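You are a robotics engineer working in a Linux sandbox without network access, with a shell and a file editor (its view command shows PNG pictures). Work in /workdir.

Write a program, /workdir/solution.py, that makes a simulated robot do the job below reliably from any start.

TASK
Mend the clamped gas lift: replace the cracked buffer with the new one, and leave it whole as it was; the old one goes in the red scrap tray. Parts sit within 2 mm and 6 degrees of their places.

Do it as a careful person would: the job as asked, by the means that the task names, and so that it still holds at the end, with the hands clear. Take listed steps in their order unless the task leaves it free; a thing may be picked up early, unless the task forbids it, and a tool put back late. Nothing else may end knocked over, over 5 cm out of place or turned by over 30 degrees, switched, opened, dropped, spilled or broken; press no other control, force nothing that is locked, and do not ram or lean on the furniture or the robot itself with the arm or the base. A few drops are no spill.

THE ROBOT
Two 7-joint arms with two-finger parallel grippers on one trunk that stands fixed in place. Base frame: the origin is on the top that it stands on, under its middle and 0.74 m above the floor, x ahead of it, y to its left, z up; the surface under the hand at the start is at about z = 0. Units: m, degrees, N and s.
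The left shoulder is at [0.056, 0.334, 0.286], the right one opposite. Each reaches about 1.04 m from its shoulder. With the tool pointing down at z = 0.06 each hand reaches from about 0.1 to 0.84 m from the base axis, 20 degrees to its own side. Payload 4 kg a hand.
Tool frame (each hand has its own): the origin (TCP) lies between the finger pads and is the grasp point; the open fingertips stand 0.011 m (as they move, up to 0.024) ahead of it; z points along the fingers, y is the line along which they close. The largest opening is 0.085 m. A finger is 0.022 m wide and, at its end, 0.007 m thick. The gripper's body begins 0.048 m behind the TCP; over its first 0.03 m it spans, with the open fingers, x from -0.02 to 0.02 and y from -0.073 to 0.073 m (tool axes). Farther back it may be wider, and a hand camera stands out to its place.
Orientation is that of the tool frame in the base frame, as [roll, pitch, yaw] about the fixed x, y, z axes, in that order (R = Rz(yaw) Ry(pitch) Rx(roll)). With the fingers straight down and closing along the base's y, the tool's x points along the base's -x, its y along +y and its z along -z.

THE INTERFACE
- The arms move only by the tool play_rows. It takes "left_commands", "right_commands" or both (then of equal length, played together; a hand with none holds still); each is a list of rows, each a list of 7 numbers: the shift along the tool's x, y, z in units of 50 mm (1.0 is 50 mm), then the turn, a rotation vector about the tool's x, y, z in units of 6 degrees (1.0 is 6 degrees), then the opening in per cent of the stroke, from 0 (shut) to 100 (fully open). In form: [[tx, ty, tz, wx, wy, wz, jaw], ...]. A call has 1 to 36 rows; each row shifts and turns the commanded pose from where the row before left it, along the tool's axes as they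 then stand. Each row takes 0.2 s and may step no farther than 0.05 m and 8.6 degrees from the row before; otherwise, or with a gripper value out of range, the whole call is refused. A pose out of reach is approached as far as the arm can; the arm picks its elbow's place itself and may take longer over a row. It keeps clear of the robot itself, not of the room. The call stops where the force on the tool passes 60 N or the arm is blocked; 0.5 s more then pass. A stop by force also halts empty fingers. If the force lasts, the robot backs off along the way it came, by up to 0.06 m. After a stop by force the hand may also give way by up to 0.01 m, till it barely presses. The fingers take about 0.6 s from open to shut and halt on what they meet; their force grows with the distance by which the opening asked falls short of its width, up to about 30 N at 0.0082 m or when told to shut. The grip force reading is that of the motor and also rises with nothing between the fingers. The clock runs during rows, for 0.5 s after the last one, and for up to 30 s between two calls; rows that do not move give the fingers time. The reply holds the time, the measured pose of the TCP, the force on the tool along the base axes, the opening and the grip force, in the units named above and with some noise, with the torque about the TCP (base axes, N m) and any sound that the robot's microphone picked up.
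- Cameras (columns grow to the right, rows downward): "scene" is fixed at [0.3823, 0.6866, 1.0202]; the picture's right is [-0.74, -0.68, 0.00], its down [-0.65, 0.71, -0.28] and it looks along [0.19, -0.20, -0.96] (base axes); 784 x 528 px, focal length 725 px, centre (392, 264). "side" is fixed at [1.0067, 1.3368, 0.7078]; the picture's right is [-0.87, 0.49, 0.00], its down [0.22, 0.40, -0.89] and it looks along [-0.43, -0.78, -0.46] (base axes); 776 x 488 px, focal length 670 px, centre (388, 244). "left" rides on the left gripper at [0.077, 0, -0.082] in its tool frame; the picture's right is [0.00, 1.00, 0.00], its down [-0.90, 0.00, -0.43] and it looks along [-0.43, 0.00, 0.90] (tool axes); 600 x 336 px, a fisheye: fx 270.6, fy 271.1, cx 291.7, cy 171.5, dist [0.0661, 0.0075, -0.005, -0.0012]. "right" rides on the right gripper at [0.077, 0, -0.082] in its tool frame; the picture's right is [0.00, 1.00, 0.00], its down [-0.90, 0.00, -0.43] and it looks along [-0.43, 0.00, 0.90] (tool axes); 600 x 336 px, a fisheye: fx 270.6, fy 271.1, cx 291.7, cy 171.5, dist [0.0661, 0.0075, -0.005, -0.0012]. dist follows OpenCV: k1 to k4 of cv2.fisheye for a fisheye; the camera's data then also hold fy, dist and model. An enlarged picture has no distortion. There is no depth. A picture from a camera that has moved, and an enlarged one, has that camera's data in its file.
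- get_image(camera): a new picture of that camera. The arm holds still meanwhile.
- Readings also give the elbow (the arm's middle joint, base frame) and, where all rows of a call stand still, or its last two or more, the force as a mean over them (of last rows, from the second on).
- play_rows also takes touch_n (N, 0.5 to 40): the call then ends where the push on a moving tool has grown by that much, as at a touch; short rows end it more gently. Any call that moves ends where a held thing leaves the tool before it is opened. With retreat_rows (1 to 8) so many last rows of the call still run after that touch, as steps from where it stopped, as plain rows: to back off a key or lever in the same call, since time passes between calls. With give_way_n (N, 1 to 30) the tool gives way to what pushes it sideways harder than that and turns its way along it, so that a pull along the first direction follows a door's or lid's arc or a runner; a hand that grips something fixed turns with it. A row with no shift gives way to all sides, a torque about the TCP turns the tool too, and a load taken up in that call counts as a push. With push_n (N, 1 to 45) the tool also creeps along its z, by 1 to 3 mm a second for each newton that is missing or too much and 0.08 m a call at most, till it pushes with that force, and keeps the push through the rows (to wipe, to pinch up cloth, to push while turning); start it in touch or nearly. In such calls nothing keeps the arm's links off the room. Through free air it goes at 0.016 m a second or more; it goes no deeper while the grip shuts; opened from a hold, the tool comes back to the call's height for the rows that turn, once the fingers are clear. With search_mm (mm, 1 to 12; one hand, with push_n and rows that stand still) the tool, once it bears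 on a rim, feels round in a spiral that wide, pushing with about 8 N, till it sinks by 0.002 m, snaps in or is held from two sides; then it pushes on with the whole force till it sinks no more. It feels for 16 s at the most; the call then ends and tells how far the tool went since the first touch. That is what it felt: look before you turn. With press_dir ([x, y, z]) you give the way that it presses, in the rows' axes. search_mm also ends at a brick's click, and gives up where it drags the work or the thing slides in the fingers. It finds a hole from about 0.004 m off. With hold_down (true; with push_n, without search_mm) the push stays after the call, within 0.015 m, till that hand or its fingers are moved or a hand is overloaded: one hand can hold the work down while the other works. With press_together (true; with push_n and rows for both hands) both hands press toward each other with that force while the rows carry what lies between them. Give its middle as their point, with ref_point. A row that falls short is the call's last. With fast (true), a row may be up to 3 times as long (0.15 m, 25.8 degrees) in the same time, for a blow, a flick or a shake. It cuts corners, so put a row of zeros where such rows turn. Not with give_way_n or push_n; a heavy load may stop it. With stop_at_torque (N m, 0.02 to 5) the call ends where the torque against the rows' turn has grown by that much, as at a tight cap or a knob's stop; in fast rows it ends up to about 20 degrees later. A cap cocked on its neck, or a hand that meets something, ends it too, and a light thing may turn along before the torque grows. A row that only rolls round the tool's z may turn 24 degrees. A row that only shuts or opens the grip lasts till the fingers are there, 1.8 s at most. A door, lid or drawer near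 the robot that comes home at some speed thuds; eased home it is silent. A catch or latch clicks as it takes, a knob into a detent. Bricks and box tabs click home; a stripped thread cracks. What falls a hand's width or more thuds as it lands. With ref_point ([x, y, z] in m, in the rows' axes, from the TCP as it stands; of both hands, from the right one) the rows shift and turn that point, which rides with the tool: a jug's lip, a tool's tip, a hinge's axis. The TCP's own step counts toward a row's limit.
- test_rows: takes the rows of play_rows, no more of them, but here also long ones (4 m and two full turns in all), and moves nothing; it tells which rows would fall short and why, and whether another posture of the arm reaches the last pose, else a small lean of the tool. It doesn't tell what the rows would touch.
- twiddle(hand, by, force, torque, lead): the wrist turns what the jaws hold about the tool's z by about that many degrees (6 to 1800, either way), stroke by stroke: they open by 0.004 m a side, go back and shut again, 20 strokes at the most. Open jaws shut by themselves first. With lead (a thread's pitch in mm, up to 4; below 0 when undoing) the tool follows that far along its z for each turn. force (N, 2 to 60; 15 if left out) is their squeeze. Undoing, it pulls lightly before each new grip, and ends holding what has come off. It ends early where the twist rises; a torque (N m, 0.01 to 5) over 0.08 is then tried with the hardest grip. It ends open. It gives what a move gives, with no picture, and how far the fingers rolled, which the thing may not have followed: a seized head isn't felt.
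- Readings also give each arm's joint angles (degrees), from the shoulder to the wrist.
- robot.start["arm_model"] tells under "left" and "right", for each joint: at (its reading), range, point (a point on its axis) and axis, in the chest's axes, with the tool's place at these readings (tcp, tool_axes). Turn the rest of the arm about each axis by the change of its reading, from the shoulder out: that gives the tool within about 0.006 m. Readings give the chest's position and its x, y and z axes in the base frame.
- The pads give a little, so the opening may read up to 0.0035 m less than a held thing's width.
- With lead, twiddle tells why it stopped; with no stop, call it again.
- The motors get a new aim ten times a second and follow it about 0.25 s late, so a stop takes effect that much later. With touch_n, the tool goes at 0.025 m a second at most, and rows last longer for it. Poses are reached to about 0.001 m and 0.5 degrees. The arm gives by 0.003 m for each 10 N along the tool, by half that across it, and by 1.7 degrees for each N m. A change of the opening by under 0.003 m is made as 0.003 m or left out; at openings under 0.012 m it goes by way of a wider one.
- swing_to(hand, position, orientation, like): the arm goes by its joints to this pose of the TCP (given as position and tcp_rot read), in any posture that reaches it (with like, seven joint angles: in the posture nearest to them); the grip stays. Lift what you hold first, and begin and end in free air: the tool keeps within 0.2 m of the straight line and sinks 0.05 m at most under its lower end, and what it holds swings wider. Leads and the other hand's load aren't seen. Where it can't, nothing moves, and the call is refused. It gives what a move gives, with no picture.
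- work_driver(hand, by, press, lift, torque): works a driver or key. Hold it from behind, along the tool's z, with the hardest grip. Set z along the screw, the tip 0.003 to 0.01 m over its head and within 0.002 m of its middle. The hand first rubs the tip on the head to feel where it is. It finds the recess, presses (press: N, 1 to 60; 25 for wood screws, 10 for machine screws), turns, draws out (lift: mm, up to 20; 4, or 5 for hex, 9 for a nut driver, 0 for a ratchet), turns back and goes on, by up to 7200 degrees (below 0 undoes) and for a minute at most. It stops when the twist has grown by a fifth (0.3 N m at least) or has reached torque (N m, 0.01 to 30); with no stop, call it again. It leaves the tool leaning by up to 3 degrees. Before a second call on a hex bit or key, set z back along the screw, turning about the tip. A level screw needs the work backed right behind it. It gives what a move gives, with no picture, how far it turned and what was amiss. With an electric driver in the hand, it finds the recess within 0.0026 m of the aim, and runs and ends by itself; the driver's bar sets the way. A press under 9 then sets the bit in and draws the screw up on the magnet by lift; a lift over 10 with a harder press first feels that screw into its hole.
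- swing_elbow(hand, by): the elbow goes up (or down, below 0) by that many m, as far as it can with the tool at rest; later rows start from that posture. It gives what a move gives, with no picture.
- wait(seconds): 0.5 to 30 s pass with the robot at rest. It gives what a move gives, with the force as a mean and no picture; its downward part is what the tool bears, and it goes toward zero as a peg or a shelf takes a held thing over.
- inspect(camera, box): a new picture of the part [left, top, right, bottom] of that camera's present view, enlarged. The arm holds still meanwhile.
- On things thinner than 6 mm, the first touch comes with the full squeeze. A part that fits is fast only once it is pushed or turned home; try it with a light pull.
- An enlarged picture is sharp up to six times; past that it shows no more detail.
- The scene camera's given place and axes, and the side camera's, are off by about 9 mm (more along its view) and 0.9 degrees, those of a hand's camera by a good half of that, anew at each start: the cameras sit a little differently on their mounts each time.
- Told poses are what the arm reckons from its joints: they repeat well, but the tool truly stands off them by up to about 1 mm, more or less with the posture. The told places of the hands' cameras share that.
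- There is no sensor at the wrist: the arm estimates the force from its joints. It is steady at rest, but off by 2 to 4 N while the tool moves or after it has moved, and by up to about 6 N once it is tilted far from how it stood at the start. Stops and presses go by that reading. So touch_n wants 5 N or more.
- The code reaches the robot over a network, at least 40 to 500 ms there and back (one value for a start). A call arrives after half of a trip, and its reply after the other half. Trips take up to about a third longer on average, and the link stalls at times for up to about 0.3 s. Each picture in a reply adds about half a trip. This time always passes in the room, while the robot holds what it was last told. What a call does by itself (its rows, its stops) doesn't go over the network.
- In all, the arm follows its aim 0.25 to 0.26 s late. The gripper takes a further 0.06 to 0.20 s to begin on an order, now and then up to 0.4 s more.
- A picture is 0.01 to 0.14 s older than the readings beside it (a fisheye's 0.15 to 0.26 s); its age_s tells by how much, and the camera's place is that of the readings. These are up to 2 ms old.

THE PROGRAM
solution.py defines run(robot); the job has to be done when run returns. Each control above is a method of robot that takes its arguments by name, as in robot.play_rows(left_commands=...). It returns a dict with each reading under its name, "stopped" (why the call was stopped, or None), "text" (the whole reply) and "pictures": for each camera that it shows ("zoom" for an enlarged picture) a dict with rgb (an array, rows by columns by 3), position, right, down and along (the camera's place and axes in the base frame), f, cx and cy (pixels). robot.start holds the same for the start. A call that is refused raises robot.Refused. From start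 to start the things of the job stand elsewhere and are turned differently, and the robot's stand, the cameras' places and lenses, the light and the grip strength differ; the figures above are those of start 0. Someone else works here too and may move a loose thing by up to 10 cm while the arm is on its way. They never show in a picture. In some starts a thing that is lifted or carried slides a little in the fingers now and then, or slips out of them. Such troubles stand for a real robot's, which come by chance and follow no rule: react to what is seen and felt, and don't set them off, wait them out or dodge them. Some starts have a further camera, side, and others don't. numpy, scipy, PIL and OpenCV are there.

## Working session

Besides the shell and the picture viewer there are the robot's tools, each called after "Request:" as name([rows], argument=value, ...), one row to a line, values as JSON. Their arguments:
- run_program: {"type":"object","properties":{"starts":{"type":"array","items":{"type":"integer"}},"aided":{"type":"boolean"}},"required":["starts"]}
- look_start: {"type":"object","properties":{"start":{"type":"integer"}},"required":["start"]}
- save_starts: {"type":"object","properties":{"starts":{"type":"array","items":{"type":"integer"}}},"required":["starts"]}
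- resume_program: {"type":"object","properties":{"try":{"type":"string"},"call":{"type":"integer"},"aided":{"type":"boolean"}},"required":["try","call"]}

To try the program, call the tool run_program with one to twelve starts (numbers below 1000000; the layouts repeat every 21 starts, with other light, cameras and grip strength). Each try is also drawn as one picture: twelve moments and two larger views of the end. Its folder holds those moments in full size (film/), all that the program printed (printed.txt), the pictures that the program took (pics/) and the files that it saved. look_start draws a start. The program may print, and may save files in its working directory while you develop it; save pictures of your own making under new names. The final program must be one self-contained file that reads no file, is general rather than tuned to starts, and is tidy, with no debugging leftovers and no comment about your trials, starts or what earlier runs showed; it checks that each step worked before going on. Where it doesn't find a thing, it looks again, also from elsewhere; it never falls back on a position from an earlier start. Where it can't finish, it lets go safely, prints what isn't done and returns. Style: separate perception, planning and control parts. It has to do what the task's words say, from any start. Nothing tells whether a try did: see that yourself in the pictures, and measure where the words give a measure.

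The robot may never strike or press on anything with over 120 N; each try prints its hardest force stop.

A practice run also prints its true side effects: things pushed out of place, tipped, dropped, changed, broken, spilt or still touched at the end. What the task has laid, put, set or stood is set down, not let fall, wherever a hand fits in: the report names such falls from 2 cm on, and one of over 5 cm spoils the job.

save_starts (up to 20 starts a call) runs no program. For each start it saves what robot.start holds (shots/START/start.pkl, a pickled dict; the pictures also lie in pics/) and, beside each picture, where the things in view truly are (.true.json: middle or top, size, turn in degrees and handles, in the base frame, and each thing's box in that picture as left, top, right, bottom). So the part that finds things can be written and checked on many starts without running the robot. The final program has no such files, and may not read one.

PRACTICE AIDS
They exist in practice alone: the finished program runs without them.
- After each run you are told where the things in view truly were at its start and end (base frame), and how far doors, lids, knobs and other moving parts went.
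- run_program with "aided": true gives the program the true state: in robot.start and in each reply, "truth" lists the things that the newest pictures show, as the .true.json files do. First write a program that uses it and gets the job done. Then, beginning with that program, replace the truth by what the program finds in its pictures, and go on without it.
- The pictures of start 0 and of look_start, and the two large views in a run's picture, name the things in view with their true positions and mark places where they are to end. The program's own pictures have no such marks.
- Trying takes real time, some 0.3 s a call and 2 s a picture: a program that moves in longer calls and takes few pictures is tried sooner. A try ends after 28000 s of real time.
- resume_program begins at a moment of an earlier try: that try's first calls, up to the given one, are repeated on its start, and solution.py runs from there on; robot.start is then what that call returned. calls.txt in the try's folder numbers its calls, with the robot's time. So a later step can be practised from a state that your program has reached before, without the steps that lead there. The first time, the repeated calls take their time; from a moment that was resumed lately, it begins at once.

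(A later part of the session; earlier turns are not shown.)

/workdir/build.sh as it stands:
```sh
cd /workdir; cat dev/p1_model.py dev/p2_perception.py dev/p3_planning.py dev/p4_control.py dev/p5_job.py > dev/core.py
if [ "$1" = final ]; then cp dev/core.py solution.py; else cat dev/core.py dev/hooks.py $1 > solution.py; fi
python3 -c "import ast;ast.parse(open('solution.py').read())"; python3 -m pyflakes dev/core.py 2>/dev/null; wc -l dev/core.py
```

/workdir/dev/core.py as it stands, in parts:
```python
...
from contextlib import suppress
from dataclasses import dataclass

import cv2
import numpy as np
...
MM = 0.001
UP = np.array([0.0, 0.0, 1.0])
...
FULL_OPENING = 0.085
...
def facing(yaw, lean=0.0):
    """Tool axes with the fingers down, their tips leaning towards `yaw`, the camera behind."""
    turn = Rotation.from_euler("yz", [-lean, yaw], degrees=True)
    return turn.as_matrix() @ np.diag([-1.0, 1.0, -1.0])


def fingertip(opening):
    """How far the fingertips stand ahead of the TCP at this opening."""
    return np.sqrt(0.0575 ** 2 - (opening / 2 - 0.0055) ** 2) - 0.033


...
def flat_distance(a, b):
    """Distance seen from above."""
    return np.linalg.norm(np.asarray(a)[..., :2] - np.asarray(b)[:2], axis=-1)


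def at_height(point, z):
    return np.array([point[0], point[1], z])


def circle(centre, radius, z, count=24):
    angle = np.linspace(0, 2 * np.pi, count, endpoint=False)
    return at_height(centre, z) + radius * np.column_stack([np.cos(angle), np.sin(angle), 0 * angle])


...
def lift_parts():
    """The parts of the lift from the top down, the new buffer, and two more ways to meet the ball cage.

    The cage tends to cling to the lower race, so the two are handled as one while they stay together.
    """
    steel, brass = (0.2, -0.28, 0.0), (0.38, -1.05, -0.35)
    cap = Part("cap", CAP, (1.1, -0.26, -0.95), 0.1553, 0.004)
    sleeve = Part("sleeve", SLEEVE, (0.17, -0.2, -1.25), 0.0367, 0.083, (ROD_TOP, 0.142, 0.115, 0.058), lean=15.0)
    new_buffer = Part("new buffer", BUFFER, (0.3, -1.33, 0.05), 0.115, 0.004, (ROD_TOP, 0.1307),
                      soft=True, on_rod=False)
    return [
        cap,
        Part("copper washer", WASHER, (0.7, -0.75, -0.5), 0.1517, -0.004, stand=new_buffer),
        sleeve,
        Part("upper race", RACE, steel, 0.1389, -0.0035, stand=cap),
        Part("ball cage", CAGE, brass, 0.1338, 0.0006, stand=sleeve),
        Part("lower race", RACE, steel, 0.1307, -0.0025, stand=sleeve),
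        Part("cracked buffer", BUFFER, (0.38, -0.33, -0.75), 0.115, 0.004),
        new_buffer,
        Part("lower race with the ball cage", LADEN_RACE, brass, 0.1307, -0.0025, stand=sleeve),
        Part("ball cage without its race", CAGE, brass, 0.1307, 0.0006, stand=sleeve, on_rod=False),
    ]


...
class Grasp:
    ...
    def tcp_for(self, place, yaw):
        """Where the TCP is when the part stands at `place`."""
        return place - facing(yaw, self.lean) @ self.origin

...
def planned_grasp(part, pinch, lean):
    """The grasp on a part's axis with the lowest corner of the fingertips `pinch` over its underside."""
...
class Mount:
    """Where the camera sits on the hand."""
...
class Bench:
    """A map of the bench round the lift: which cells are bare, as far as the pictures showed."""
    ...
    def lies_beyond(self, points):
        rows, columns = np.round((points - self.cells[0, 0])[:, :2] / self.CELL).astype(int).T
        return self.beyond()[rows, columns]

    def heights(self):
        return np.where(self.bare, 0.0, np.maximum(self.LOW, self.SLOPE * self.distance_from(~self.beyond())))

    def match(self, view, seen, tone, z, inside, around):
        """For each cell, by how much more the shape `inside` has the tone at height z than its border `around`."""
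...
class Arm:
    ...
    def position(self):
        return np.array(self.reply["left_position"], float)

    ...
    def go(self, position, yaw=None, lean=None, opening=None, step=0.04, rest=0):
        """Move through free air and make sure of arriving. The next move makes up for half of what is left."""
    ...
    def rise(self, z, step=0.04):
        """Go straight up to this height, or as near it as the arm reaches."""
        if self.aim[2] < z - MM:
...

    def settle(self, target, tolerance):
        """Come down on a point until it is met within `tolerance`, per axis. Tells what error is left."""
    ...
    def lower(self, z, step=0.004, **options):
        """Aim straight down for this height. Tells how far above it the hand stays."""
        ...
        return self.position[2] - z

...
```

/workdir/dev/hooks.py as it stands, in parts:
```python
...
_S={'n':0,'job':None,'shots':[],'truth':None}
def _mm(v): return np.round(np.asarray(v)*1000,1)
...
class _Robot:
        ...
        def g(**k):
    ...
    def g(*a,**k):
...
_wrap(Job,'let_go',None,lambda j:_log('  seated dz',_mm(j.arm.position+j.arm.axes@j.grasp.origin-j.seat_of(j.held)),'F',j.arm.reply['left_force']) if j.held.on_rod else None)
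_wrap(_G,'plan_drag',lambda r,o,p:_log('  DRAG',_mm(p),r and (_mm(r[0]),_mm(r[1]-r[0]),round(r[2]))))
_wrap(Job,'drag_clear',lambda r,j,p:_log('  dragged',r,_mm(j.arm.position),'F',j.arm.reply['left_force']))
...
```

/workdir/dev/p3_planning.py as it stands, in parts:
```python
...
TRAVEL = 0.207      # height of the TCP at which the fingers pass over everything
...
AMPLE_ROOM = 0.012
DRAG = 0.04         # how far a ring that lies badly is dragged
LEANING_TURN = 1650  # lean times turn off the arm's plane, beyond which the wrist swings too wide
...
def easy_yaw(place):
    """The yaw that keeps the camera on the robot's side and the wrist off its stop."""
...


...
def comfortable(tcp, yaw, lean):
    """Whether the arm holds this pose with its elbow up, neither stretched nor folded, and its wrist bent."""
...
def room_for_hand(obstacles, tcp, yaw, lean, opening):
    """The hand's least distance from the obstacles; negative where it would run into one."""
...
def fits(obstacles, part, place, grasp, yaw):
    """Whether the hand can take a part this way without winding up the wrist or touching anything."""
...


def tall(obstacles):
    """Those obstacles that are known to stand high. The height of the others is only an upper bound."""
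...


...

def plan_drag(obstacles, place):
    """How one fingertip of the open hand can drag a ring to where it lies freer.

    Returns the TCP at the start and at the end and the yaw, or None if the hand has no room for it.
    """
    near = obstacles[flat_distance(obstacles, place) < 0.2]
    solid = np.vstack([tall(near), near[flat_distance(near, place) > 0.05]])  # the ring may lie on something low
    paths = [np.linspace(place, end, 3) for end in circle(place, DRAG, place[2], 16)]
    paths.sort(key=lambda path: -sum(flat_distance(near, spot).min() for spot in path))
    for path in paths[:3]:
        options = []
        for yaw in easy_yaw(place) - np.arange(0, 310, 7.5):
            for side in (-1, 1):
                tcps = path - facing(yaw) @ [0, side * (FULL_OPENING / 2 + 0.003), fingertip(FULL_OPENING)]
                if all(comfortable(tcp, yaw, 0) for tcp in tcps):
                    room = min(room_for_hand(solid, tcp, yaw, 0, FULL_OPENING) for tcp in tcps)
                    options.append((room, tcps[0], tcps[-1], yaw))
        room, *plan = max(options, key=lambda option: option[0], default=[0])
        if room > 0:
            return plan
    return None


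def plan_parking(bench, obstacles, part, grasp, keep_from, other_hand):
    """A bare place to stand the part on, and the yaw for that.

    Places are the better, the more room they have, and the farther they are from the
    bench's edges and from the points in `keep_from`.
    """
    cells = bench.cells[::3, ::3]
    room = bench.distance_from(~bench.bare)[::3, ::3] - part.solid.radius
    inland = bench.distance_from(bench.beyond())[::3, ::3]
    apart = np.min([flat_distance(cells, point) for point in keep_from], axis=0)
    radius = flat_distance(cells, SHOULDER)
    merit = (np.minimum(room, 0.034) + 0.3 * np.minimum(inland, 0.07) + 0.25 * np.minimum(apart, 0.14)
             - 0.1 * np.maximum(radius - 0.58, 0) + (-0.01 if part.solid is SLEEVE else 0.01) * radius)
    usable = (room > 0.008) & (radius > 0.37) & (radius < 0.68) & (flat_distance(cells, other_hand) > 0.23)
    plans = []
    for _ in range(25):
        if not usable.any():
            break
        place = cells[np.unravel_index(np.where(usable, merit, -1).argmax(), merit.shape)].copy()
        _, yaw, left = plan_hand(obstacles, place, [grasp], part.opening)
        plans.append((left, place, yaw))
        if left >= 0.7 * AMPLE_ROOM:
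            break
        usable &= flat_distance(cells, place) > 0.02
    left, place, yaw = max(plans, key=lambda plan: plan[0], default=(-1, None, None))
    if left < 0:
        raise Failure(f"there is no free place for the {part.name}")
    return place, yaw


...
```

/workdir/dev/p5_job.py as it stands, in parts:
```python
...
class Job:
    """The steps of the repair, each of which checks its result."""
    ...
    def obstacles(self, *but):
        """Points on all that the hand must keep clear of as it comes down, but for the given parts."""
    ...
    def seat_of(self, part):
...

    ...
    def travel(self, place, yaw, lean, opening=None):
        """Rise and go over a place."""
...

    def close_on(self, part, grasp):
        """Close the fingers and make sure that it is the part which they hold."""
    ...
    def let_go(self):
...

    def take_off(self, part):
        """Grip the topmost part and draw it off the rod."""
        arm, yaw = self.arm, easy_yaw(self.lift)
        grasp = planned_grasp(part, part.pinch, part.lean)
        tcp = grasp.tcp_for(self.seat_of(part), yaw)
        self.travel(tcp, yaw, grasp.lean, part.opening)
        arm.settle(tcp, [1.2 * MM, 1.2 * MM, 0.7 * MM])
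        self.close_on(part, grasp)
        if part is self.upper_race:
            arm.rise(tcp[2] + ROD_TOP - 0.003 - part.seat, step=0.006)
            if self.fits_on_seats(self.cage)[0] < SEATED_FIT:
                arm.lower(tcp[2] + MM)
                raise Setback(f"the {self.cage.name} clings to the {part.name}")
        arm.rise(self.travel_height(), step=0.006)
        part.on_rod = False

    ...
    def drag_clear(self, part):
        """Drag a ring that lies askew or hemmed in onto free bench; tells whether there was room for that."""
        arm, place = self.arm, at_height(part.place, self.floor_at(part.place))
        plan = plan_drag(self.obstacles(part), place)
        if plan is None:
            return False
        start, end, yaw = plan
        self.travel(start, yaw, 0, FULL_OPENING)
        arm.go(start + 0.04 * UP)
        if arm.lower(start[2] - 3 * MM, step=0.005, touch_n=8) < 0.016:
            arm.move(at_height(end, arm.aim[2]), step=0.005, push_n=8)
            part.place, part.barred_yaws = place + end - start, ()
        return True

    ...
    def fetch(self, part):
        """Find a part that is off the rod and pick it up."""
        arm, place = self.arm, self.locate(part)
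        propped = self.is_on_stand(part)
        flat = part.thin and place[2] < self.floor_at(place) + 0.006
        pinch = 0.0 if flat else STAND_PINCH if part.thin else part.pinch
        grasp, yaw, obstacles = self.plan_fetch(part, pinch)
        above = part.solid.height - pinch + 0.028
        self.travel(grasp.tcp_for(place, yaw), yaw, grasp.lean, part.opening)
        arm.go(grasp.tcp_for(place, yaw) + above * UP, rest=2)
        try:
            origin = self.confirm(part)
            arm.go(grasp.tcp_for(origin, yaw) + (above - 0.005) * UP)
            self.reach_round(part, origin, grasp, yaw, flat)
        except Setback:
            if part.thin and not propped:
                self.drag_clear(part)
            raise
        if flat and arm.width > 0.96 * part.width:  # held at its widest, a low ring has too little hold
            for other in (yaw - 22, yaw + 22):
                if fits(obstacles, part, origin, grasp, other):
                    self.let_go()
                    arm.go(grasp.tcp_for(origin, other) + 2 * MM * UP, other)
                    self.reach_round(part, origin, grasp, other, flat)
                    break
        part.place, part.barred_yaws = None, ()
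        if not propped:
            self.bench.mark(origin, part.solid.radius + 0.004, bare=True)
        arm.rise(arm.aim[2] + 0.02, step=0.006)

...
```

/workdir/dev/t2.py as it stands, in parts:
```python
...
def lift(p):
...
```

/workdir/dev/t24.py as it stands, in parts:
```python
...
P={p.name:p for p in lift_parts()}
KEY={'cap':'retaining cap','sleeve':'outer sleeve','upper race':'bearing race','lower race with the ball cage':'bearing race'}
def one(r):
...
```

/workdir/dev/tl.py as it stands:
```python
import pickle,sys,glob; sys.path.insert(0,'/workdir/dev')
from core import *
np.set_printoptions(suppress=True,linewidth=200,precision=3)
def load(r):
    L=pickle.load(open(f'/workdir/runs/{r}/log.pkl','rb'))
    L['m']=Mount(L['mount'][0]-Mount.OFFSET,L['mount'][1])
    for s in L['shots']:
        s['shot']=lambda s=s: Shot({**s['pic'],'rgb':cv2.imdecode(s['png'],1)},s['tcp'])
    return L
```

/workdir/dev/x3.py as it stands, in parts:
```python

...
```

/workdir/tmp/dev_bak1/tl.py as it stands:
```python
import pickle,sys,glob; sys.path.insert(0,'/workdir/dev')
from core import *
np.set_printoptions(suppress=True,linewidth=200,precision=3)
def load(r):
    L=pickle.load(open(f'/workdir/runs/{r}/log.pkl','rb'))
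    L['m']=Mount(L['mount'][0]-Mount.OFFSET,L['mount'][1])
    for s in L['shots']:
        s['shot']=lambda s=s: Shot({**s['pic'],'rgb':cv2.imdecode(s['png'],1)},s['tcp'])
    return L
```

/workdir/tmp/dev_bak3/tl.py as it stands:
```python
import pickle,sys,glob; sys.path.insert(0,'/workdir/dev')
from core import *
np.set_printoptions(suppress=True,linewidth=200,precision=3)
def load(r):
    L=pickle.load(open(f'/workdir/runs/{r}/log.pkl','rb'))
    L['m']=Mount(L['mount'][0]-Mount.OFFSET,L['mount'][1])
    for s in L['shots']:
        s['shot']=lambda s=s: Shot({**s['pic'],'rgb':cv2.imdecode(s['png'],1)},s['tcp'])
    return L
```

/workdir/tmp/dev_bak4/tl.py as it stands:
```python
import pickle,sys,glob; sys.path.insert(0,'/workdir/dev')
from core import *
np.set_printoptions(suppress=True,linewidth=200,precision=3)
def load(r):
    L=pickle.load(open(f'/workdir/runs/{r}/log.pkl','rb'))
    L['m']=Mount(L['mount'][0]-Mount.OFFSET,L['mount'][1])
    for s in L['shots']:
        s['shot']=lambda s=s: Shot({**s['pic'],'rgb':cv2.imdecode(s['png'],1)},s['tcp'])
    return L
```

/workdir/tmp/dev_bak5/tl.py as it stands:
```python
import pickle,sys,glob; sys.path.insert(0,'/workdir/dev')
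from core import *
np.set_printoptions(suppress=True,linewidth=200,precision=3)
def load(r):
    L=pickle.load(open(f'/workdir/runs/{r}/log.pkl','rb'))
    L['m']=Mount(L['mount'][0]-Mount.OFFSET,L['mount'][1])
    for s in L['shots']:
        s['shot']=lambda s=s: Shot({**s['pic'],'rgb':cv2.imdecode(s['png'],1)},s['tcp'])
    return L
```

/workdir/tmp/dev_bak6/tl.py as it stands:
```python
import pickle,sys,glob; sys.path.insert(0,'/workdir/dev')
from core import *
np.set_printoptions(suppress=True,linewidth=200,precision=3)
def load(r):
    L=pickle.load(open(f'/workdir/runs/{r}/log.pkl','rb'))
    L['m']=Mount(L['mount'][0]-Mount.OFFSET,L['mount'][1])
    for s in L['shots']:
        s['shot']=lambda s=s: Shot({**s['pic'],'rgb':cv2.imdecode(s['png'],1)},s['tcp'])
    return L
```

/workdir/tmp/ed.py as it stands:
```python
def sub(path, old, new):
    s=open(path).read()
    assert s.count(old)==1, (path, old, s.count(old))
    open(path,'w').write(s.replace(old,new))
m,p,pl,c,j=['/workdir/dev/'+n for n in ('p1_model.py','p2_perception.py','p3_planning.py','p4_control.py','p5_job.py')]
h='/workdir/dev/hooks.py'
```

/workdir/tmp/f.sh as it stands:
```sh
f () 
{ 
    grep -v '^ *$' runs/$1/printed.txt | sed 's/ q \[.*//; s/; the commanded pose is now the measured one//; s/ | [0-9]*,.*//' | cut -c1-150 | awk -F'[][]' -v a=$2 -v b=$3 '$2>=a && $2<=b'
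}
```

```bash
cd /workdir; for r in runs/069*; do echo $r; grep -E 'INJECT|SETBACK|REFUS|DRAG|dragged|calls|Stop|could|Trace|Error|stopped in' $r/printed.txt | grep -v -E 'injected|ledge False|touch' | sed 's/ q \[.*//; s/lower race with the ball cage/PAIR/g; s/ aim \[[^]]*\]//; s/bearing r/r/g; s/array//g' | cut -c1-170 | head -16; done
```

```text
runs/069_start0
[56] INJECT copper washer [-19.2 -53.  206.6] [('copper wa', [-50, -116, 0], 180)]
[90] INJECT upper race [-48.8 -18.9 206.6] [('r', [-72, -37, 1], 180)]
calls 326 pics 76 cpu 20 real 678
runs/069_start1
[56] INJECT copper washer [-39.8  37.5 206.1] [('copper wa', [-59, 33, 0], 180)]
[85] INJECT upper race [ -7.3 -58.4 206.8] [('r', [-25, -74, 1], 180)]
[215]    ! play_rows stopped in row 8 (left hand): the force on the tool changed by as much as was asked; the commanded pose now li p [683.  433.   30.4] F [-0.8, -0.1, 1
[215] SETBACK in reach_round : the fingers don't get down round the upper race p [683.  433.   30.4] w 0.0352
[215]   DRAG [682.  433.9   0.2] (([637.6, 444.1,  11.2]), ([-40.,   0.,   0.]), -103)
[220]   dragged True [602.2 444.3  12.8] F [4.3, -0.3, 7.9]
calls 339 pics 73 cpu 21 real 689
runs/069_start2
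[56] INJECT copper washer [-34.5 -39.7 207. ] [('copper wa', [-36, -43, 6], 157)]
[84] INJECT upper race [-31.1  38.5 206.5] [('r', [-31, 41, 1], 0)]
[128]   DRAG [671.5 463.4   0.1] None
[128]   dragged False [685.8 466.4 206.7] F [0.4, 0.0, -1.4]
Stopped: the hand can't get at the copper washer. Not done: take the washer off the new buffer; fit the new buffer; fit the lower race and the cage; fit the upper race; f
calls 129 pics 29 cpu 13 real 299
runs/069_start3
[59] INJECT copper washer [-40.   15.  207.1] [('copper wa', [-204, 46, 0], 0)]
[110] INJECT upper race [-30.9 -49.6 206.6] [('r', [-50, -49, 1], 0)]
[165] SETBACK in close_on : the fingers didn't close on the copper washer p [506.1 559.1  26. ] w 0.0376
[180]    ! play_rows stopped in row 3 (left hand): the held thing left the tool; the commanded pose is now the measured one p [509.2 563.   32. ] F [-0.4, 0.7, 0.3] w 0.0
[180] SETBACK in move : it left the fingers p [509.2 563.   32. ] w 0.0188
[194]    ! play_rows heard: thud stopped in row 8 (left hand): the held thing left the tool; the commanded pose is now the measured one p [491.4 344.5 206.5] F [0.0, 1.2,
[194] SETBACK in move : it left the fingers p [491.4 344.5 206.5] w 0.0228
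[280] SETBACK in reach_round : the fingers don't get down round the upper race p [660.2 460.6  27.8] w 0.0359
[280]   DRAG [656.3 458.3   0.2] (([615.1, 477.7,  11.2]), ([-40.,   0.,   0.]), -295)
[286]   dragged True [578.8 477.7  13. ] F [2.7, 2.1, 9.7]
calls 403 pics 101 cpu 26 real 856
runs/069_start4
[58] INJECT copper washer [ -7.3 -46.3 205.8] [('copper wa', [-111, -175, 0], 0)]
[90] INJECT upper race [-27.   32.9 206.2] [('r', [-63, 71, 1], 180)]
[142]    ! play_rows stopped in row 6 (left hand): the held thing left the tool; the commanded pose is now the measured one p [565.7 294.1  28.1] F [-0.6, 2.4, 3.2] w 0.0
[144] SETBACK in close_on : the fingers didn't close on the copper washer p [565.5 293.9  28.4] w 0.0385
[144]   DRAG [561.9 296.8   0.8] None
[144]   dragged False [565.5 293.9  28.4] F [-0.4, 1.1, -1.5]
calls 330 pics 76 cpu 23 real 758
runs/069_start5
[56] INJECT copper washer [-49.1  -9.  206.5] [('copper wa', [-78, -32, 0], 0)]
[88] INJECT upper race [-45.1 -26.1 207.2] []
[136]    ! play_rows stopped in row 6 (left hand): the force on the tool changed by as much as was asked; the commanded pose now li p [632.7 479.2  39.2] F [-2.1, 1.7, 0.
[136] SETBACK in reach_round : the fingers don't get down round the copper washer p [632.7 479.2  39.2] w 0.0376
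[136]   DRAG [629.2 475.6   0.1] None
[136]   dragged False [632.7 479.2  39.2] F [-2.1, 1.7, 0.7]
[219] SETBACK in reach_round : the fingers don't get down round the upper race p [660.6 470.9  31.3] w 0.0372
[219]   DRAG [656.8 465.1   0.1] (([613.3, 478.6,  11.1]), ([-37. ,  15.3,   0. ]), -287)
[225]   dragged True [580.7 493.3  13. ] F [-0.2, -0.9, 7.1]
[261]    ! play_rows stopped in row 4 (left hand): the held thing left the tool; the commanded pose is now the measured one p [425.  296.  239.3] F [-1.4, 1.9, 0.8] w 0.0
[261] SETBACK in move : it left the fingers p [425.  296.  239.3] w 0.0
Stopped: the sleeve wasn't found. Not done: fit the sleeve; fit the copper washer; fit the cap; press the cap home; check the scrap tray.
calls 325 pics 114 cpu 40 real 714
runs/069_start6
[58] INJECT copper washer [-52.6 -27.4 207.5] [('copper wa', [-82, -5, 1], 0)]
[90] INJECT upper race [ 14.5 -49.  206.8] [('r', [21, -54, 2], 180)]
[99]    ! play_rows stopped in row 6 (left hand): the held thing left the tool; the commanded pose is now the measured one p [707.7 508.8 184.2] F [1.8, 0.7, -0.4] w 0.02
[99] SETBACK in move : it left the fingers p [707.7 508.8 184.2] w 0.0201
[174]    ! play_rows heard: thud stopped in row 4 (left hand): the held thing left the tool; the commanded pose is now the measured one p [644.5 653.4 206.5] F [1.7, -2.2
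[174] SETBACK in move : it left the fingers p [644.5 653.4 206.5] w 0.0
[227]   DRAG [728.3 453.3  -0.2] None
[227]   dragged False [730.  453.8 206.2] F [1.0, -0.1, 0.4]
Stopped: the hand can't get at the upper race. Not done: fit the upper race; fit the sleeve; fit the copper washer; fit the cap; press the cap home; check the scrap tray.
calls 228 pics 55 cpu 20 real 491
runs/069_start7
[57] INJECT copper washer [  9.  -45.  206.5] [('copper wa', [15, -71, 0], 180)]
[86] INJECT upper race [-46.1  -5.5 206.6] [('r', [-102, -73, 1], 180)]
[139]    ! play_rows stopped in row 4 (left hand): the held thing left the tool; the commanded pose is now the measured one p [723.5 437.2  34.3] F [1.2, 2.0, -1.5] w 0.0
[139] SETBACK in move : it left the fingers p [723.5 437.2  34.3] w 0.0221
[151]    ! play_rows stopped in row 4 (left hand): the held thing left the tool; the commanded pose is now the measured one p [723.5 439.4  33.9] F [0.2, 1.3, -2.5] w 0.0
[151] SETBACK in move : it left the fingers p [723.5 439.4  33.9] w 0.0224
[162]    ! play_rows stopped in row 4 (left hand): the held thing left the tool; the commanded pose is now the measured one p [725.4 441.2  26.6] F [-1.0, 1.9, -1.5] w 0.
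[164] SETBACK in close_on : the fingers didn't close on the copper washer p [725.5 441.3  26.5] w 0.0381
[164]   DRAG [722.8 440.5   0.2] None
[164]   dragged False [725.5 441.3  26.5] F [-0.5, 2.2, -2.7]
[168]   DRAG [724.3 442.1   0.2] None
[168]   dragged False [730.8 441.8 206.9] F [-0.1, 1.0, -1.4]
Stopped: the hand can't get at the copper washer. Not done: take the washer off the new buffer; fit the new buffer; fit the lower race and the cage; fit the upper race; f
calls 169 pics 42 cpu 17 real 337
```

```bash
cd /workdir; grep -h 'grip ' runs/065*/printed.txt | grep -E 'race' | sed 's/lower race with the ball cage/PAIR/; s/upper race/UP/; s/ settle.*//; s/ask [0-9.]* //; s/^\[[0-9]*\] grip //' | paste - - - - | head -12; grep -n 'grip lower race\|grip cracked' runs/065_start151/printed.txt runs/065_start149/printed.txt | cut -c1-140; grep -E '^\[(8[5-9]|9[0-9])\]' runs/065_start151/printed.txt | cut -c1-120; cat > dev/t32.py <<'EOF'
from tl import *
ims=[]
for r,place,sl in (('069_start2',(671.5,463.4),(425,290)),('069_start6',(728.3,453.3),(502,470)),('069_start7',(724.3,442.1),None)):
    L=load(r); b=Bench(L['lift']); b.bare=L['bare']; h=b.heights()
    im=cv2.cvtColor(np.clip(255-h*2500,0,255).astype(np.uint8),cv2.COLOR_GRAY2BGR)
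    px=lambda p:tuple(int(v) for v in ((np.array(p[:2])-b.cells[0,0,:2])/b.CELL)[::-1])
    cv2.circle(im,px(np.array(place)*MM),7,(0,0,255),1); cv2.circle(im,px(L['lift']),7,(255,0,0),1)
    ims.append(cv2.resize(im[80:340,110:370][::-1,::-1],None,fx=2,fy=2,interpolation=0))
cv2.imwrite('../tmp/a.png',np.hstack(ims))
EOF
cd dev; python3 t32.py
```

```text
UP w 24.9 g 17.7 z 161.0	PAIR w 24.9 g 16.9 z 154.1	PAIR w 24.9 g 17.0 z 135.3	UP w 24.9 g 17.6 z 35.2
UP w 24.4 g 18.0 z 159.3	PAIR w 24.4 g 18.0 z 152.7	PAIR w 24.4 g 17.7 z 134.3	UP w 24.4 g 18.8 z 33.2
UP w 24.8 g 17.6 z 159.7	PAIR w 24.8 g 18.8 z 152.6	PAIR w 24.8 g 17.9 z 133.8	UP w 24.8 g 18.0 z 34.2
UP w 24.8 g 17.4 z 159.8	PAIR w 24.8 g 16.8 z 152.4	PAIR w 24.8 g 16.9 z 135.1	UP w 24.8 g 16.6 z 34.7
UP w 24.5 g 17.8 z 160.3	PAIR w 24.5 g 17.6 z 152.7	PAIR w 22.9 g 17.9 z 134.3	UP w 24.5 g 17.2 z 33.4
UP w 24.8 g 20.6 z 160.5	PAIR w 24.8 g 16.8 z 152.6	PAIR w 24.8 g 20.0 z 134.4	UP w 24.8 g 16.6 z 35.1
UP w 24.8 g 19.1 z 160.5	PAIR w 24.8 g 19.0 z 153.0	PAIR w 24.8 g 19.2 z 134.9	UP w 24.8 g 18.9 z 35.0
UP w 24.8 g 17.9 z 159.7	PAIR w 24.8 g 17.8 z 153.2	PAIR w 24.8 g 17.8 z 134.8	UP w 24.8 g 18.3 z 35.3
UP w 24.8 g 18.9 z 159.6	PAIR w 24.8 g 18.5 z 152.4	PAIR w 22.9 g 19.2 z 133.8	UP w 24.8 g 18.5 z 34.0
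UP w 24.8 g 17.2 z 160.3	PAIR w 24.8 g 17.1 z 152.3	PAIR w 24.8 g 17.6 z 134.5	UP w 24.8 g 17.3 z 34.4
UP w 24.8 g 19.3 z 159.4	PAIR w 24.8 g 20.0 z 153.0	PAIR w 24.8 g 18.8 z 134.8	UP w 24.4 g 19.3 z 34.3
UP w 24.7 g 18.9 z 160.6	PAIR w 24.7 g 18.6 z 153.3	PAIR w 24.7 g 19.1 z 134.3	UP w 24.4 g 18.9 z 34.2
runs/065_start151/printed.txt:24:[100] grip lower race with the ball cage w 24.5 ask 20.8 g 17.6 z 152.7 settle [ 0.3 -0.  -0.3]/2
runs/065_start151/printed.txt:29:[117] grip cracked buffer w 23.6 ask 0.0 g 37.9 z 142.8 settle [-0.5  0.1  0.5]/2
runs/065_start151/printed.txt:52:[190] grip lower race with the ball cage w 22.9 ask 20.8 g 17.9 z 134.3 settle 
runs/065_start149/printed.txt:24:[100] grip lower race with the ball cage w 24.8 ask 20.8 g 18.8 z 152.6 settle [-0.2 -0.5 -0. ]/2
runs/065_start149/printed.txt:29:[117] grip cracked buffer w 23.6 ask 0.0 g 28.4 z 143.6 settle [ 0.5 -0.1 -0.4]/2
runs/065_start149/printed.txt:52:[192] grip lower race with the ball cage w 24.8 ask 20.8 g 17.9 z 133.8 settle 
[87]   seen cap [568.6 374.9   0. ] -> [568.3 375.9   0. ] [0.68] [0.97, -0.2, -1.0] | yaw -31 lean 15 room 12
[90]   grasp [ 0.   0.  20.6] -> [-0.1 -0.  21.1] lean 0.0->0.0 score 0.62 w 24.5
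[91]   seen cap [568.3 375.9   0. ] -> [567.9 375.2   0. ] [0.63] [0.94, -0.19, -0.81] | yaw -17 lean 0 room 12
[95]   set [567.9 375.2  14.8] yaw -17 lean 0 room 12 q [  -3   43    4   92   -4   46 -154]
```

View /workdir/tmp/a.png

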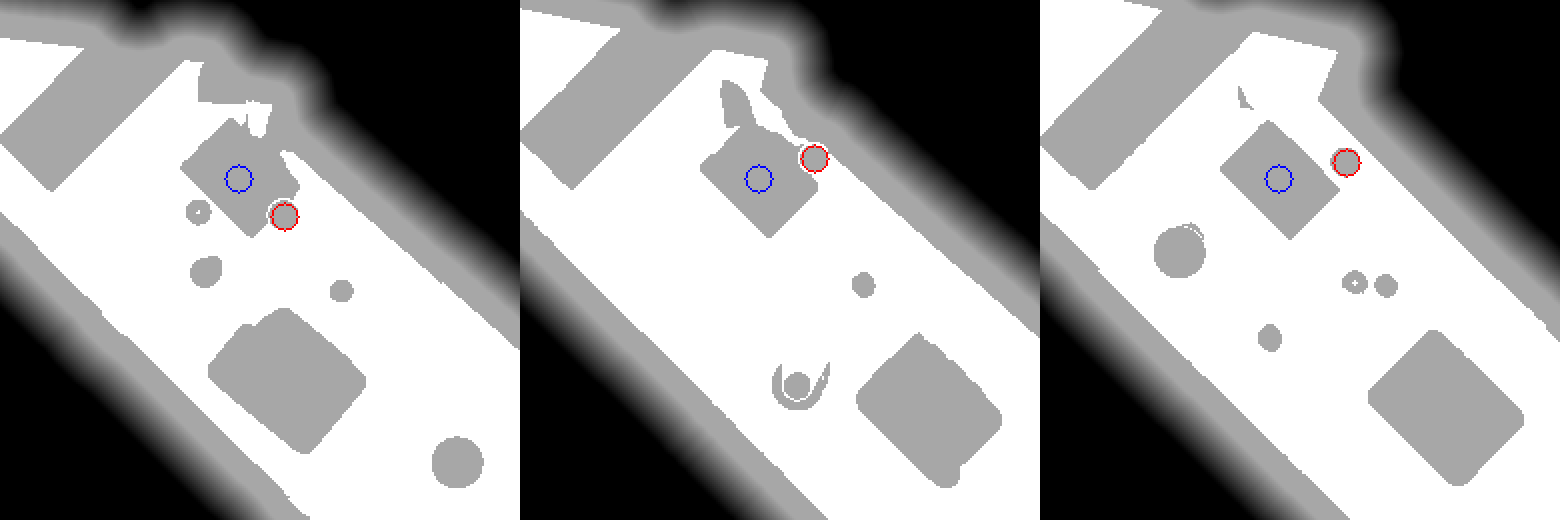

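```bash
cd /workdir; . tmp/f.sh; f 069_start3 155 215 | cut -c1-140; echo; f 069_start4 132 165| cut -c1-140; echo; f 069_start7 128 165| cut -c1-140; for s in 0 1 5 6; do grep -A1 'grip copper' runs/069_start$s/printed.txt | sed -n 4,5p | cut -c1-100; done
```

```text
[156]   seen copper washer [502.4 555.4   0.2] -> [503.  555.5   0.2] [0.71, 0.25] [0.66, -0.68, -0.61] | yaw -48 lean 0 room 3
[159] grip copper washer w 27.6 ask 23.2 g 18.7 z 23.8 settle 
[165] SETBACK in close_on : the fingers didn't close on the copper washer p [506.1 559.1  26. ] aim [503.  555.5  19.1] w 0.0376
[165] RECOVER copper washer
[169]   seen copper washer [502.4 555.4   0.2] -> [509.1 562.7   0.2] [0.73, 0.56] [0.64, -0.62, -0.75] | yaw -48 lean 0 room 3
[172]   seen copper washer [509.1 562.7   0.2] -> [509.3 562.9   0.2] [0.71, 0.25] [0.66, -0.67, -0.6] | yaw -55 lean 0 room 5
[175] grip copper washer w 27.2 ask 23.2 g 19.3 z 23.7 settle 
[179] grip copper washer w 27.6 ask 23.2 g 19.6 z 23.7 settle 
[180]    ! play_rows stopped in row 3 (left hand): the held thing left the tool p [509.2 563.   32. ] F [-0.4, 0.7, 0.3] w 0.0188
[180] SETBACK in move : it left the fingers p [509.2 563.   32. ] aim [509.2 563.   32. ] w 0.0188
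[180] RECOVER copper washer
[185]   seen copper washer [509.2 563.    0.2] -> [512.5 563.6   0.2] [0.73, 0.57] [0.64, -0.62, -0.7] | yaw -55 lean 0 room 5
[188]   seen copper washer [512.5 563.6   0.2] -> [512.9 564.    0.2] [0.69, 0.25] [0.66, -0.68, -0.61] | yaw -25 lean 0 room 12
[191] grip copper washer w 26.0 ask 23.2 g 18.8 z 23.9 settle 
[194]    ! play_rows heard: thud stopped in row 8 (left hand): the held thing left the tool p [491.4 344.5 206.5] F [0.0, 1.2, -0.3] w 0.022
[194] SETBACK in move : it left the fingers p [491.4 344.5 206.5] aim [491.4 344.5 206.5] w 0.0228
[194] RECOVER copper washer
[198]   seen copper washer [491.4 344.5   0.2] -> None [0.17, 0.16, 0.5] [0.33, -0.31, -0.59] | yaw -25 lean 0 room 12
[199]   seen copper washer [509.7 270.3   0.2] -> [510.8 270.5   0.2] [0.71, 0.57] [0.65, -0.65, -0.62]
[202]   seen copper washer [510.8 270.5   0.2] -> [510.8 270.2   0.2] [0.73, 0.58] [0.65, -0.67, -0.7] | yaw -25 lean 0 room 12
[205]   seen copper washer [510.8 270.2   0.2] -> [510.8 270.8   0.2] [0.63, 0.25] [0.64, -0.64, -0.74] | yaw -45 lean 12 room 2
[208] grip copper washer w 26.0 ask 23.2 g 18.4 z 25.5 settle 
[213]   seen cracked buffer [475.7 344.3   4.2] -> [475.4 344.1   4.2] [0.6] [0.33, -0.31, -0.62] | yaw -45 lean 12 room 2

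[132]   tray [438.8 390.9   0.8] 30 0.61
[133]   intray True [439.3 391.1   4.8] 0.59
[136]   seen copper washer [561.8 297.3   0.8] -> [561.9 296.8   0.8] [0.71, 0.58] [0.66, -0.67, -0.74] | yaw -216 lean 0 room 10
[139]   seen copper washer [561.9 296.8   0.8] -> [560.9 296.6   0.8] [0.64, 0.22] [0.66, -0.64, -0.84] | yaw -34 lean 12 room -2
[142]    ! play_rows stopped in row 6 (left hand): the held thing left the tool p [565.7 294.1  28.1] F [-0.6, 2.4, 3.2] w 0.0237
[144] SETBACK in close_on : the fingers didn't close on the copper washer p [565.5 293.9  28.4] aim [565.7 294.1  28.1] w 0.0385
[144]   DRAG [561.9 296.8   0.8] None
[144]   dragged False [565.5 293.9  28.4] F [-0.4, 1.1, -1.5]
[144] RECOVER copper washer
[148]   seen copper washer [561.9 296.8   0.8] -> [562.1 294.7   0.8] [0.71, 0.57] [0.66, -0.66, -0.67] | yaw -34 lean 12 room -2
[151]   seen copper washer [562.1 294.7   0.8] -> [561.2 294.5   0.8] [0.65, 0.21] [0.65, -0.64, -0.79] | yaw -34 lean 12 room -2
[154] grip copper washer w 26.0 ask 23.2 g 20.0 z 26.1 settle 
[159]   seen cracked buffer [438.8 390.9   4.8] -> [438.8 390.9   4.8] [0.58] [0.34, -0.31, -0.7] | yaw -34 lean 12 room -2
[162]   grasp [ 8.9  0.  24. ] -> [ 8.1 -0.  24.2] lean 12.0->12.0 score 0.57 w 26.0
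[163]   seen cracked buffer [438.8 390.9   4.8] -> [438.5 391.1   4.8] [0.55] [0.33, -0.31, -0.85] | yaw -59 lean 12 room 12

[128]   tray [473.5 344.5   0.2] 50 0.65
[129]   intray True [475.  343.2   4.2] 0.60
[132]   seen copper washer [722.  436.4   0.2] -> [721.6 436.5   0.2] [0.72, 0.58] [0.66, -0.66, -0.64] | yaw -21 lean 0 room 12
[135]   seen copper washer [721.6 436.5   0.2] -> [722.6 437.9   0.2] [0.66, 0.26] [0.65, -0.65, -0.66] | yaw -21 lean 0 room -3
[138] grip copper washer w 27.9 ask 23.2 g 19.3 z 23.9 settle 
[139]    ! play_rows stopped in row 4 (left hand): the held thing left the tool p [723.5 437.2  34.3] F [1.2, 2.0, -1.5] w 0.0221
[139] SETBACK in move : it left the fingers p [723.5 437.2  34.3] aim [723.5 437.2  34.3] w 0.0221
[139] RECOVER copper washer
[144]   seen copper washer [723.5 437.2   0.2] -> [722.3 438.2   0.2] [0.72, 0.57] [0.66, -0.67, -0.67] | yaw -21 lean 0 room -3
[147]   seen copper washer [722.3 438.2   0.2] -> [722.9 439.3   0.2] [0.67, 0.25] [0.65, -0.65, -0.55] | yaw -21 lean 0 room -1
[150] grip copper washer w 27.9 ask 23.2 g 18.1 z 24.0 settle 
[151]    ! play_rows stopped in row 4 (left hand): the held thing left the tool p [723.5 439.4  33.9] F [0.2, 1.3, -2.5] w 0.0224
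[151] SETBACK in move : it left the fingers p [723.5 439.4  33.9] aim [723.5 439.4  33.9] w 0.0224
[151] RECOVER copper washer
[156]   seen copper washer [723.5 439.4   0.2] -> [722.8 440.5   0.2] [0.72, 0.58] [0.66, -0.66, -0.58] | yaw -21 lean 0 room -1
[159]   seen copper washer [722.8 440.5   0.2] -> [724.  441.8   0.2] [0.67, 0.25] [0.65, -0.66, -0.64] | yaw -20 lean 0 room -3
[162]    ! play_rows stopped in row 4 (left hand): the held thing left the tool p [725.4 441.2  26.6] F [-1.0, 1.9, -1.5] w 0.0221
[164] SETBACK in close_on : the fingers didn't close on the copper washer p [725.5 441.3  26.5] aim [725.4 441.2  26.6] w 0.0381
[164]   DRAG [722.8 440.5   0.2] None
[164]   dragged False [725.5 441.3  26.5] F [-0.5, 2.2, -2.7]
[164] RECOVER copper washer
[144] grip copper washer w 27.9 ask 23.2 g 16.7 z 23.5 settle 
[148] grip copper washer w 26.0 ask 23.2 g 17.9 z 23.6 settle 
[136] grip copper washer w 26.4 ask 23.2 g 18.5 z 26.5 settle 
[141]   seen cracked buffer [470.1 404.3   4.2] -> [469.9 405.1   4.2] [0.56] [0.33, -0.31, -0.55] |
[146] grip copper washer w 27.6 ask 23.2 g 16.5 z 23.7 settle 
[151]   seen cracked buffer [582.2 398.1   4.1] -> None [0.2, 0.21] [0.15, -0.15, -0.95] | yaw -203 
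[149] grip copper washer w 25.8 ask 23.2 g 17.5 z 23.5 settle 
[154]   seen cracked buffer [475.7 344.1   3.8] -> [475.3 344.2   3.8] [0.6] [0.34, -0.3, -0.71] | y
```

```bash
cd /workdir/tmp; cat > e1.py <<'EOF'
from ed import *
s=open(pl).read()
a=s.index('def plan_drag('); b=s.index('def plan_parking(')
s=s[:a]+'''def plan_drag(obstacles, place):
    """How a fingertip can drag a ring to where it lies freer: first and last TCP, yaw and opening, or None."""
    near = obstacles[flat_distance(obstacles, place) < 0.2]
    paths = [np.linspace(place, end, 3) for end in circle(place, DRAG, place[2], 16)]
    paths.sort(key=lambda path: -sum(flat_distance(near, spot).min(initial=1) for spot in path))
    fingers = [(0.0, 0.0)] + [(opening, side * (opening / 2 + 0.003))
                              for opening in (0.05, FULL_OPENING) for side in (-1, 1)]
    for path, (opening, aside), turn in product(paths[:5], fingers, np.arange(0, 310, 7.5)):
        yaw = easy_yaw(place) - turn
        tcps = path - facing(yaw) @ [0, aside, fingertip(opening)]
        idle_tip = tcps - facing(yaw) @ [0, aside, 0]
        if (all(comfortable(tcp, yaw, 0) and room_for_hand(tall(near), tcp, yaw, 0, opening) > 0 for tcp in tcps)
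                and all(opening == 0 or flat_distance(near, tip).min(initial=1) > 0.015 for tip in idle_tip)):
            return tcps[0], tcps[-1], yaw, opening
    return None


'''+s[b:]
open(pl,'w').write(s)
sub(m,'from dataclasses import dataclass\n','from dataclasses import dataclass\nfrom itertools import product\n')
sub(pl,'DRAG = 0.04 ','DRAG = 0.035')
sub(j,'''        start, end, yaw = plan
        self.travel(start, yaw, 0, FULL_OPENING)
''','''        start, end, yaw, opening = plan
        self.travel(start, yaw, 0, opening)
''')
sub(j,'''                if fits(obstacles, part, origin, grasp, other):
                    self.let_go()
                    arm.go(grasp.tcp_for(origin, other) + 2 * MM * UP, other)
''','''                if fits(tall(obstacles), part, origin, grasp, other):
                    self.let_go()
                    arm.rise(arm.position[2] + 0.026)
                    arm.go(grasp.tcp_for(origin, other) + 0.026 * UP, other)
''')
sub(h,'round(r[2])))','round(r[2]),r[3]))')
EOF
python3 e1.py; cd ..; sh build.sh; cat > dev/t32.py <<'EOF'
from tl import *
import time
for r,place,sl in (('069_start2',(671.5,463.4),(425,290)),('069_start6',(728.3,453.3),(502,470)),('069_start7',(724.3,442.1),(665,605)),('069_start4',(561.9,296.8),None),('069_start5',(629.2,475.6),None)):
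    L=load(r); j=Job.__new__(Job); j.parts=lift_parts(); j.sleeve=j.parts[2]; j.sleeve.on_rod=False; j.sleeve.place=None if sl is None else at_height(np.array(sl)*MM,0)
    j.lift=L['lift']; j.bench=Bench(L['lift']); j.bench.bare=L['bare']; j.tray=None
    p=j.parts[1]; p.place=at_height(np.array(place)*MM,j.lift[2]); o=j.obstacles(p)
    for ob in (o,o[~j.bench.lies_beyond(o)]):
        t=time.time(); pl=plan_drag(ob,p.place); print(r,pl and ((pl[0]-p.place)*1e3,(pl[1]-pl[0])*1e3,round(pl[2]),pl[3]),round(time.time()-t,1))
EOF
cd dev; python3 t32.py
```

```text
1632 dev/core.py
069_start2 (array([-27.899,  -2.378,  21.093]), array([-24.749, -24.749,   0.   ]), -265, 0.05) 0.1
069_start2 (array([ 12.874, -24.865,  21.093]), array([-24.749, -24.749,   0.   ]), -153, 0.05) 0.0
069_start6 None 1.2
069_start6 (array([27.916, -2.166, 21.093]), array([  0., -35.,   0.]), -94, 0.05) 0.0
069_start7 None 1.2
069_start7 (array([27.303, -6.209, 21.093]), array([  0., -35.,   0.]), -103, 0.05) 0.0
069_start4 (array([ 0.   ,  0.   , 24.236]), array([-32.336,  13.394,   0.   ]), -281, 0.0) 0.1
069_start4 (array([ 0.   ,  0.   , 24.236]), array([24.749, 24.749,  0.   ]), -26, 0.0) 0.0
069_start5 (array([ 0.   ,  0.   , 24.236]), array([ 0., 35.,  0.]), -121, 0.0) 0.0
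069_start5 (array([ 0.   ,  0.   , 24.236]), array([ 0., 35.,  0.]), -121, 0.0) 0.0
```

```bash
cd /workdir; sed -i 's/paths\[:5\]/paths[:8]/' dev/p3_planning.py; cat > tmp/mk.py <<'EOF'
import pickle,sys
L=pickle.load(open(f'/workdir/runs/{sys.argv[1]}/log.pkl','rb'))
open('/workdir/dev/x1.py','w').write(f'''
def _run(robot):
    j=Job(robot); arm=j.arm
    j.mount=Mount(np.array({L['mount'][0].tolist()})-Mount.OFFSET,np.array({L['mount'][1].tolist()})); j.lift=np.array({L['lift'].tolist()})
    def T(*w): return [(t['name'][:7],_mm(t['centre']).tolist(),t.get('tilt')) for t in robot.get_image(camera='left')['truth'] if any(x in t['name'] for x in w) and flat_distance(np.array(t['centre']),j.lift)<0.05]
'''+sys.stdin.read())
EOF
python3 tmp/mk.py 065_start151 <<'EOF'
    part=j.laden_race; arm.rise(TRAVEL)
    for pinch in (-2.5,-4,-4,-5.5,-5.5,-7,-7):
        yaw=easy_yaw(j.lift)-(0 if _S['n']%2 else 20); g=planned_grasp(part,pinch*MM,0); tcp=g.tcp_for(j.seat_of(part),yaw)
        j.travel(tcp,yaw,0,part.opening); arm.settle(tcp,[1.2*MM,1.2*MM,0.7*MM]); j.close_on(part,g)
        arm.rise(tcp[2]+0.02,step=0.006); print(pinch,arm.width,T('race','cracked'))
        arm.lower(tcp[2]); j.let_go()
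EOF
sh build.sh dev/x1.py
```

```text
1632 dev/core.py
```

Request:
resume_program(try="065_start151", call=96, aided=true)

```text
start 151: the program crashed; ended at 240 s after 33 calls; force stops 0; side effects: none; picture: runs/070_start151/film.png
truly, at the start (base frame, m): new buffer middle [0.596, 0.522, 0.008], turned 144.0 degrees; outer sleeve middle [0.673, 0.473, 0.094], turned -135.0 degrees; copper washer middle [0.673, 0.473, 0.153], turned -135.0 degrees; retaining cap middle [0.673, 0.473, 0.163], turned -135.0 degrees; scrap tray top [0.438, 0.391, 0.004], turned -153.0 degrees; leaflet middle [0.641, 0.214, 0.133], turned -139.0 degrees; red scrap tray middle [0.438, 0.391, 0.013], turned -153.0 degrees
truly, at the end (base frame, m): new buffer middle [0.596, 0.522, 0.008], turned 144.0 degrees; bearing race middle [0.673, 0.473, 0.133], turned -144.0 degrees; ball cage middle [0.673, 0.473, 0.137], turned -129.0 degrees; bearing race middle [0.568, 0.375, 0.016], turned -141.0 degrees; outer sleeve middle [0.454, 0.273, 0.058], turned -158.0 degrees; copper washer middle [0.597, 0.522, 0.016], turned 75.0 degrees; retaining cap middle [0.568, 0.375, 0.007], turned -129.0 degrees; cracked buffer middle [0.673, 0.473, 0.123], turned -142.0 degrees; scrap tray top [0.438, 0.391, 0.004], turned -153.0 degrees; leaflet middle [0.641, 0.214, 0.133], turned -139.0 degrees; red scrap tray middle [0.438, 0.391, 0.013], turned -153.0 degrees
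                                                                                                                                                                                                                                                                                                                                                                                                                                                                                                                                                                                                                                                                                                                                                                                                                                                                                                                                                                                                                                                                                                                                                                                                                       
Traceback (most recent call last):
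  File "solution.py", line 1704, in run
    try: _run(_Robot(robot))
         ~~~~^^^^^^^^^^^^^^^
  File "solution.py", line 1719, in _run
    arm.rise(tcp[2]+0.02,step=0.006); print(pinch,arm.width,T('race','cracked'))
    ~~~~~~~~^^^^^^^^^^^^^^^^^^^^^^^^
  File "solution.py", line 884, in rise
    self.go(within_reach(at_height(self.aim, z), self.yaw, self.lean), step=step)
    ~~~~~~~^^^^^^^^^^^^^^^^^^^^^^^^^^^^^^^^^^^^^^^^^^^^^^^^^^^^^^^^^^^^^^^^^^^^^^
  File "solution.py", line 1660, in g
    try: r=f(*a,**k)
           ~^^^^^^^^
  File "solution.py", line 870, in go
    if not self.move(position, yaw, lean, opening, step, rest):
           ~~~~~~~~~^^^^^^^^^^^^^^^^^^^^^^^^^^^^^^^^^^^^^^^^^^
  File "solution.py", line 1660, in g
    try: r=f(*a,**k)
           ~^^^^^^^^
  File "solution.py", line 863, in move
    return self._play(rows + [self._row()] * rest, **options)
           ~~~~~~~~~~^^^^^^^^^^^^^^^^^^^^^^^^^^^^^^^^^^^^^^^^
  File "solution.py", line 838, in _play
    raise Dropped("it left the fingers")
<run_path>.Dropped: it left the fingers
```

```bash
cd /workdir; grep -v '^ *$' runs/070_start151/printed.txt | cut -c1-200 | head -20
```

```text
[4] grip lower race with the ball cage w 23.2 ask 20.8 g 18.0 z 152.9 settle [ 0.2  0.1 -0.5]/2
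-2.5 0.0232 [('bearing', [672.0, 473.0, 152.0], 0), ('cracked', [673.0, 473.0, 123.0], 0)]
[7]   seated dz [ 0.3 -0.1  0.6] F [0.5, 0.3, 1.9]
[13] grip lower race with the ball cage w 22.9 ask 20.8 g 11.1 z 150.9 settle [ 0.  -0.5  0.2]/2
-4 0.0229 [('bearing', [673.0, 473.0, 153.0], 1), ('cracked', [673.0, 473.0, 143.0], 0)]
[16]   seated dz [0.5 0.  0.2] F [0.2, -1.2, 1.3]
[22] grip lower race with the ball cage w 24.8 ask 20.8 g 18.0 z 151.1 settle [ 0.  -0.2 -0.3]/2
-4 0.0248 [('bearing', [672.0, 473.0, 151.0], 1), ('cracked', [673.0, 473.0, 123.0], 0)]
[25]   seated dz [0.2 0.4 0. ] F [1.0, -0.3, 1.8]
[31] grip lower race with the ball cage w 23.2 ask 20.8 g 11.3 z 149.2 settle [0.  0.4 0.3]/2
[32]    ! play_rows stopped in row 4 (left hand): the held thing left the tool; the commanded pose is now the measured one p [672.5 472.7 170.1] F [0.8, -0.3, -1.0] w 0.0212 q [ -12   50    3   54   -
[32] SETBACK in move : it left the fingers p [672.5 472.7 170.1] aim [672.5 472.7 170.1] w 0.0212 q [ -12   50    3   54   -2   76 -136]
calls 32 pics 0 cpu 1 real 83
Traceback (most recent call last):
  File "solution.py", line 1704, in run
    try: _run(_Robot(robot))
```

```bash
cd /workdir; python3 - <<'EOF'
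import glob,re,collections
picks=collections.Counter(); lost=[]
for f in sorted(glob.glob('runs/0[3-9]*/printed.txt')):
    last=None
    for l in open(f):
        m=re.match(r'\[(\d+)\] grip (.*?) w ([\d.]+).* z ([\d.]+)',l)
        if m: last=(m[2],int(m[1]),float(m[4])); picks[m[2]]+=1
        m=re.match(r'\[(\d+)\] SETBACK.*left the fingers p \[(.*?)\]',l)
        if m and last and last[0] in('sleeve','cap','new buffer','cracked buffer'): lost.append((f[5:-12],last,int(m[1])-last[1],m[2]))
print(picks); [print(x) for x in lost]
EOF
```

```text
Counter({'copper washer': 303, 'upper race': 223, 'sleeve': 214, 'cap': 195, 'lower race with the ball cage': 188, 'cracked buffer': 111, 'new buffer': 111, 'ball cage': 48, 'lower race': 44, 'ball cage without its race': 9})
('055_start1', ('cap', 33, 182.2), 9, '573.4 545.6  45.6')
('055_start6', ('new buffer', 146, 27.7), 2, '645.  654.3 207.1')
('061_start122', ('new buffer', 151, 28.7), 3, '662.  542.  205.6')
('069_start5', ('sleeve', 259, 106.8), 2, '425.  296.  239.3')
('069_start6', ('new buffer', 172, 27.7), 2, '644.5 653.4 206.5')
```

```bash
cd /workdir/tmp; cat > e1.py <<'EOF'
from ed import *
sub(j,'''    def take_off(self, part):
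        """Grip the topmost part and draw it off the rod."""
        arm, yaw = self.arm, easy_yaw(self.lift)
        grasp = planned_grasp(part, part.pinch, part.lean)
        tcp = grasp.tcp_for(self.seat_of(part), yaw)
        self.travel(tcp, yaw, grasp.lean, part.opening)
        arm.settle(tcp, [1.2 * MM, 1.2 * MM, 0.7 * MM])
        self.close_on(part, grasp)
        if part is self.upper_race:
''','''    def grip_on_rod(self, part, pinch):
        """Close the fingers on the topmost part; returns where the TCP is for that."""
        yaw, grasp = easy_yaw(self.lift), planned_grasp(part, pinch, part.lean)
        tcp = grasp.tcp_for(self.seat_of(part), yaw)
        self.travel(tcp, yaw, grasp.lean, part.opening)
        self.arm.settle(tcp, [1.2 * MM, 1.2 * MM, 0.7 * MM])
        self.close_on(part, grasp)
        return tcp

    def take_off(self, part):
        """Grip the topmost part and draw it off the rod."""
        arm, tcp = self.arm, self.grip_on_rod(part, part.pinch)
        if part is self.laden_race and arm.width < self.old_buffer.width:  # the buffer would come along
            self.let_go()
            self.grip_on_rod(part, self.lower_race.pinch)
        if part is self.upper_race:
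''')
sub(m,'LADEN_RACE, brass, 0.1307, -0.0025,','LADEN_RACE, brass, 0.1307, -0.0045,')
EOF
python3 e1.py; cd ..; sh build.sh dev/x3.py
```

```text
1639 dev/core.py
```

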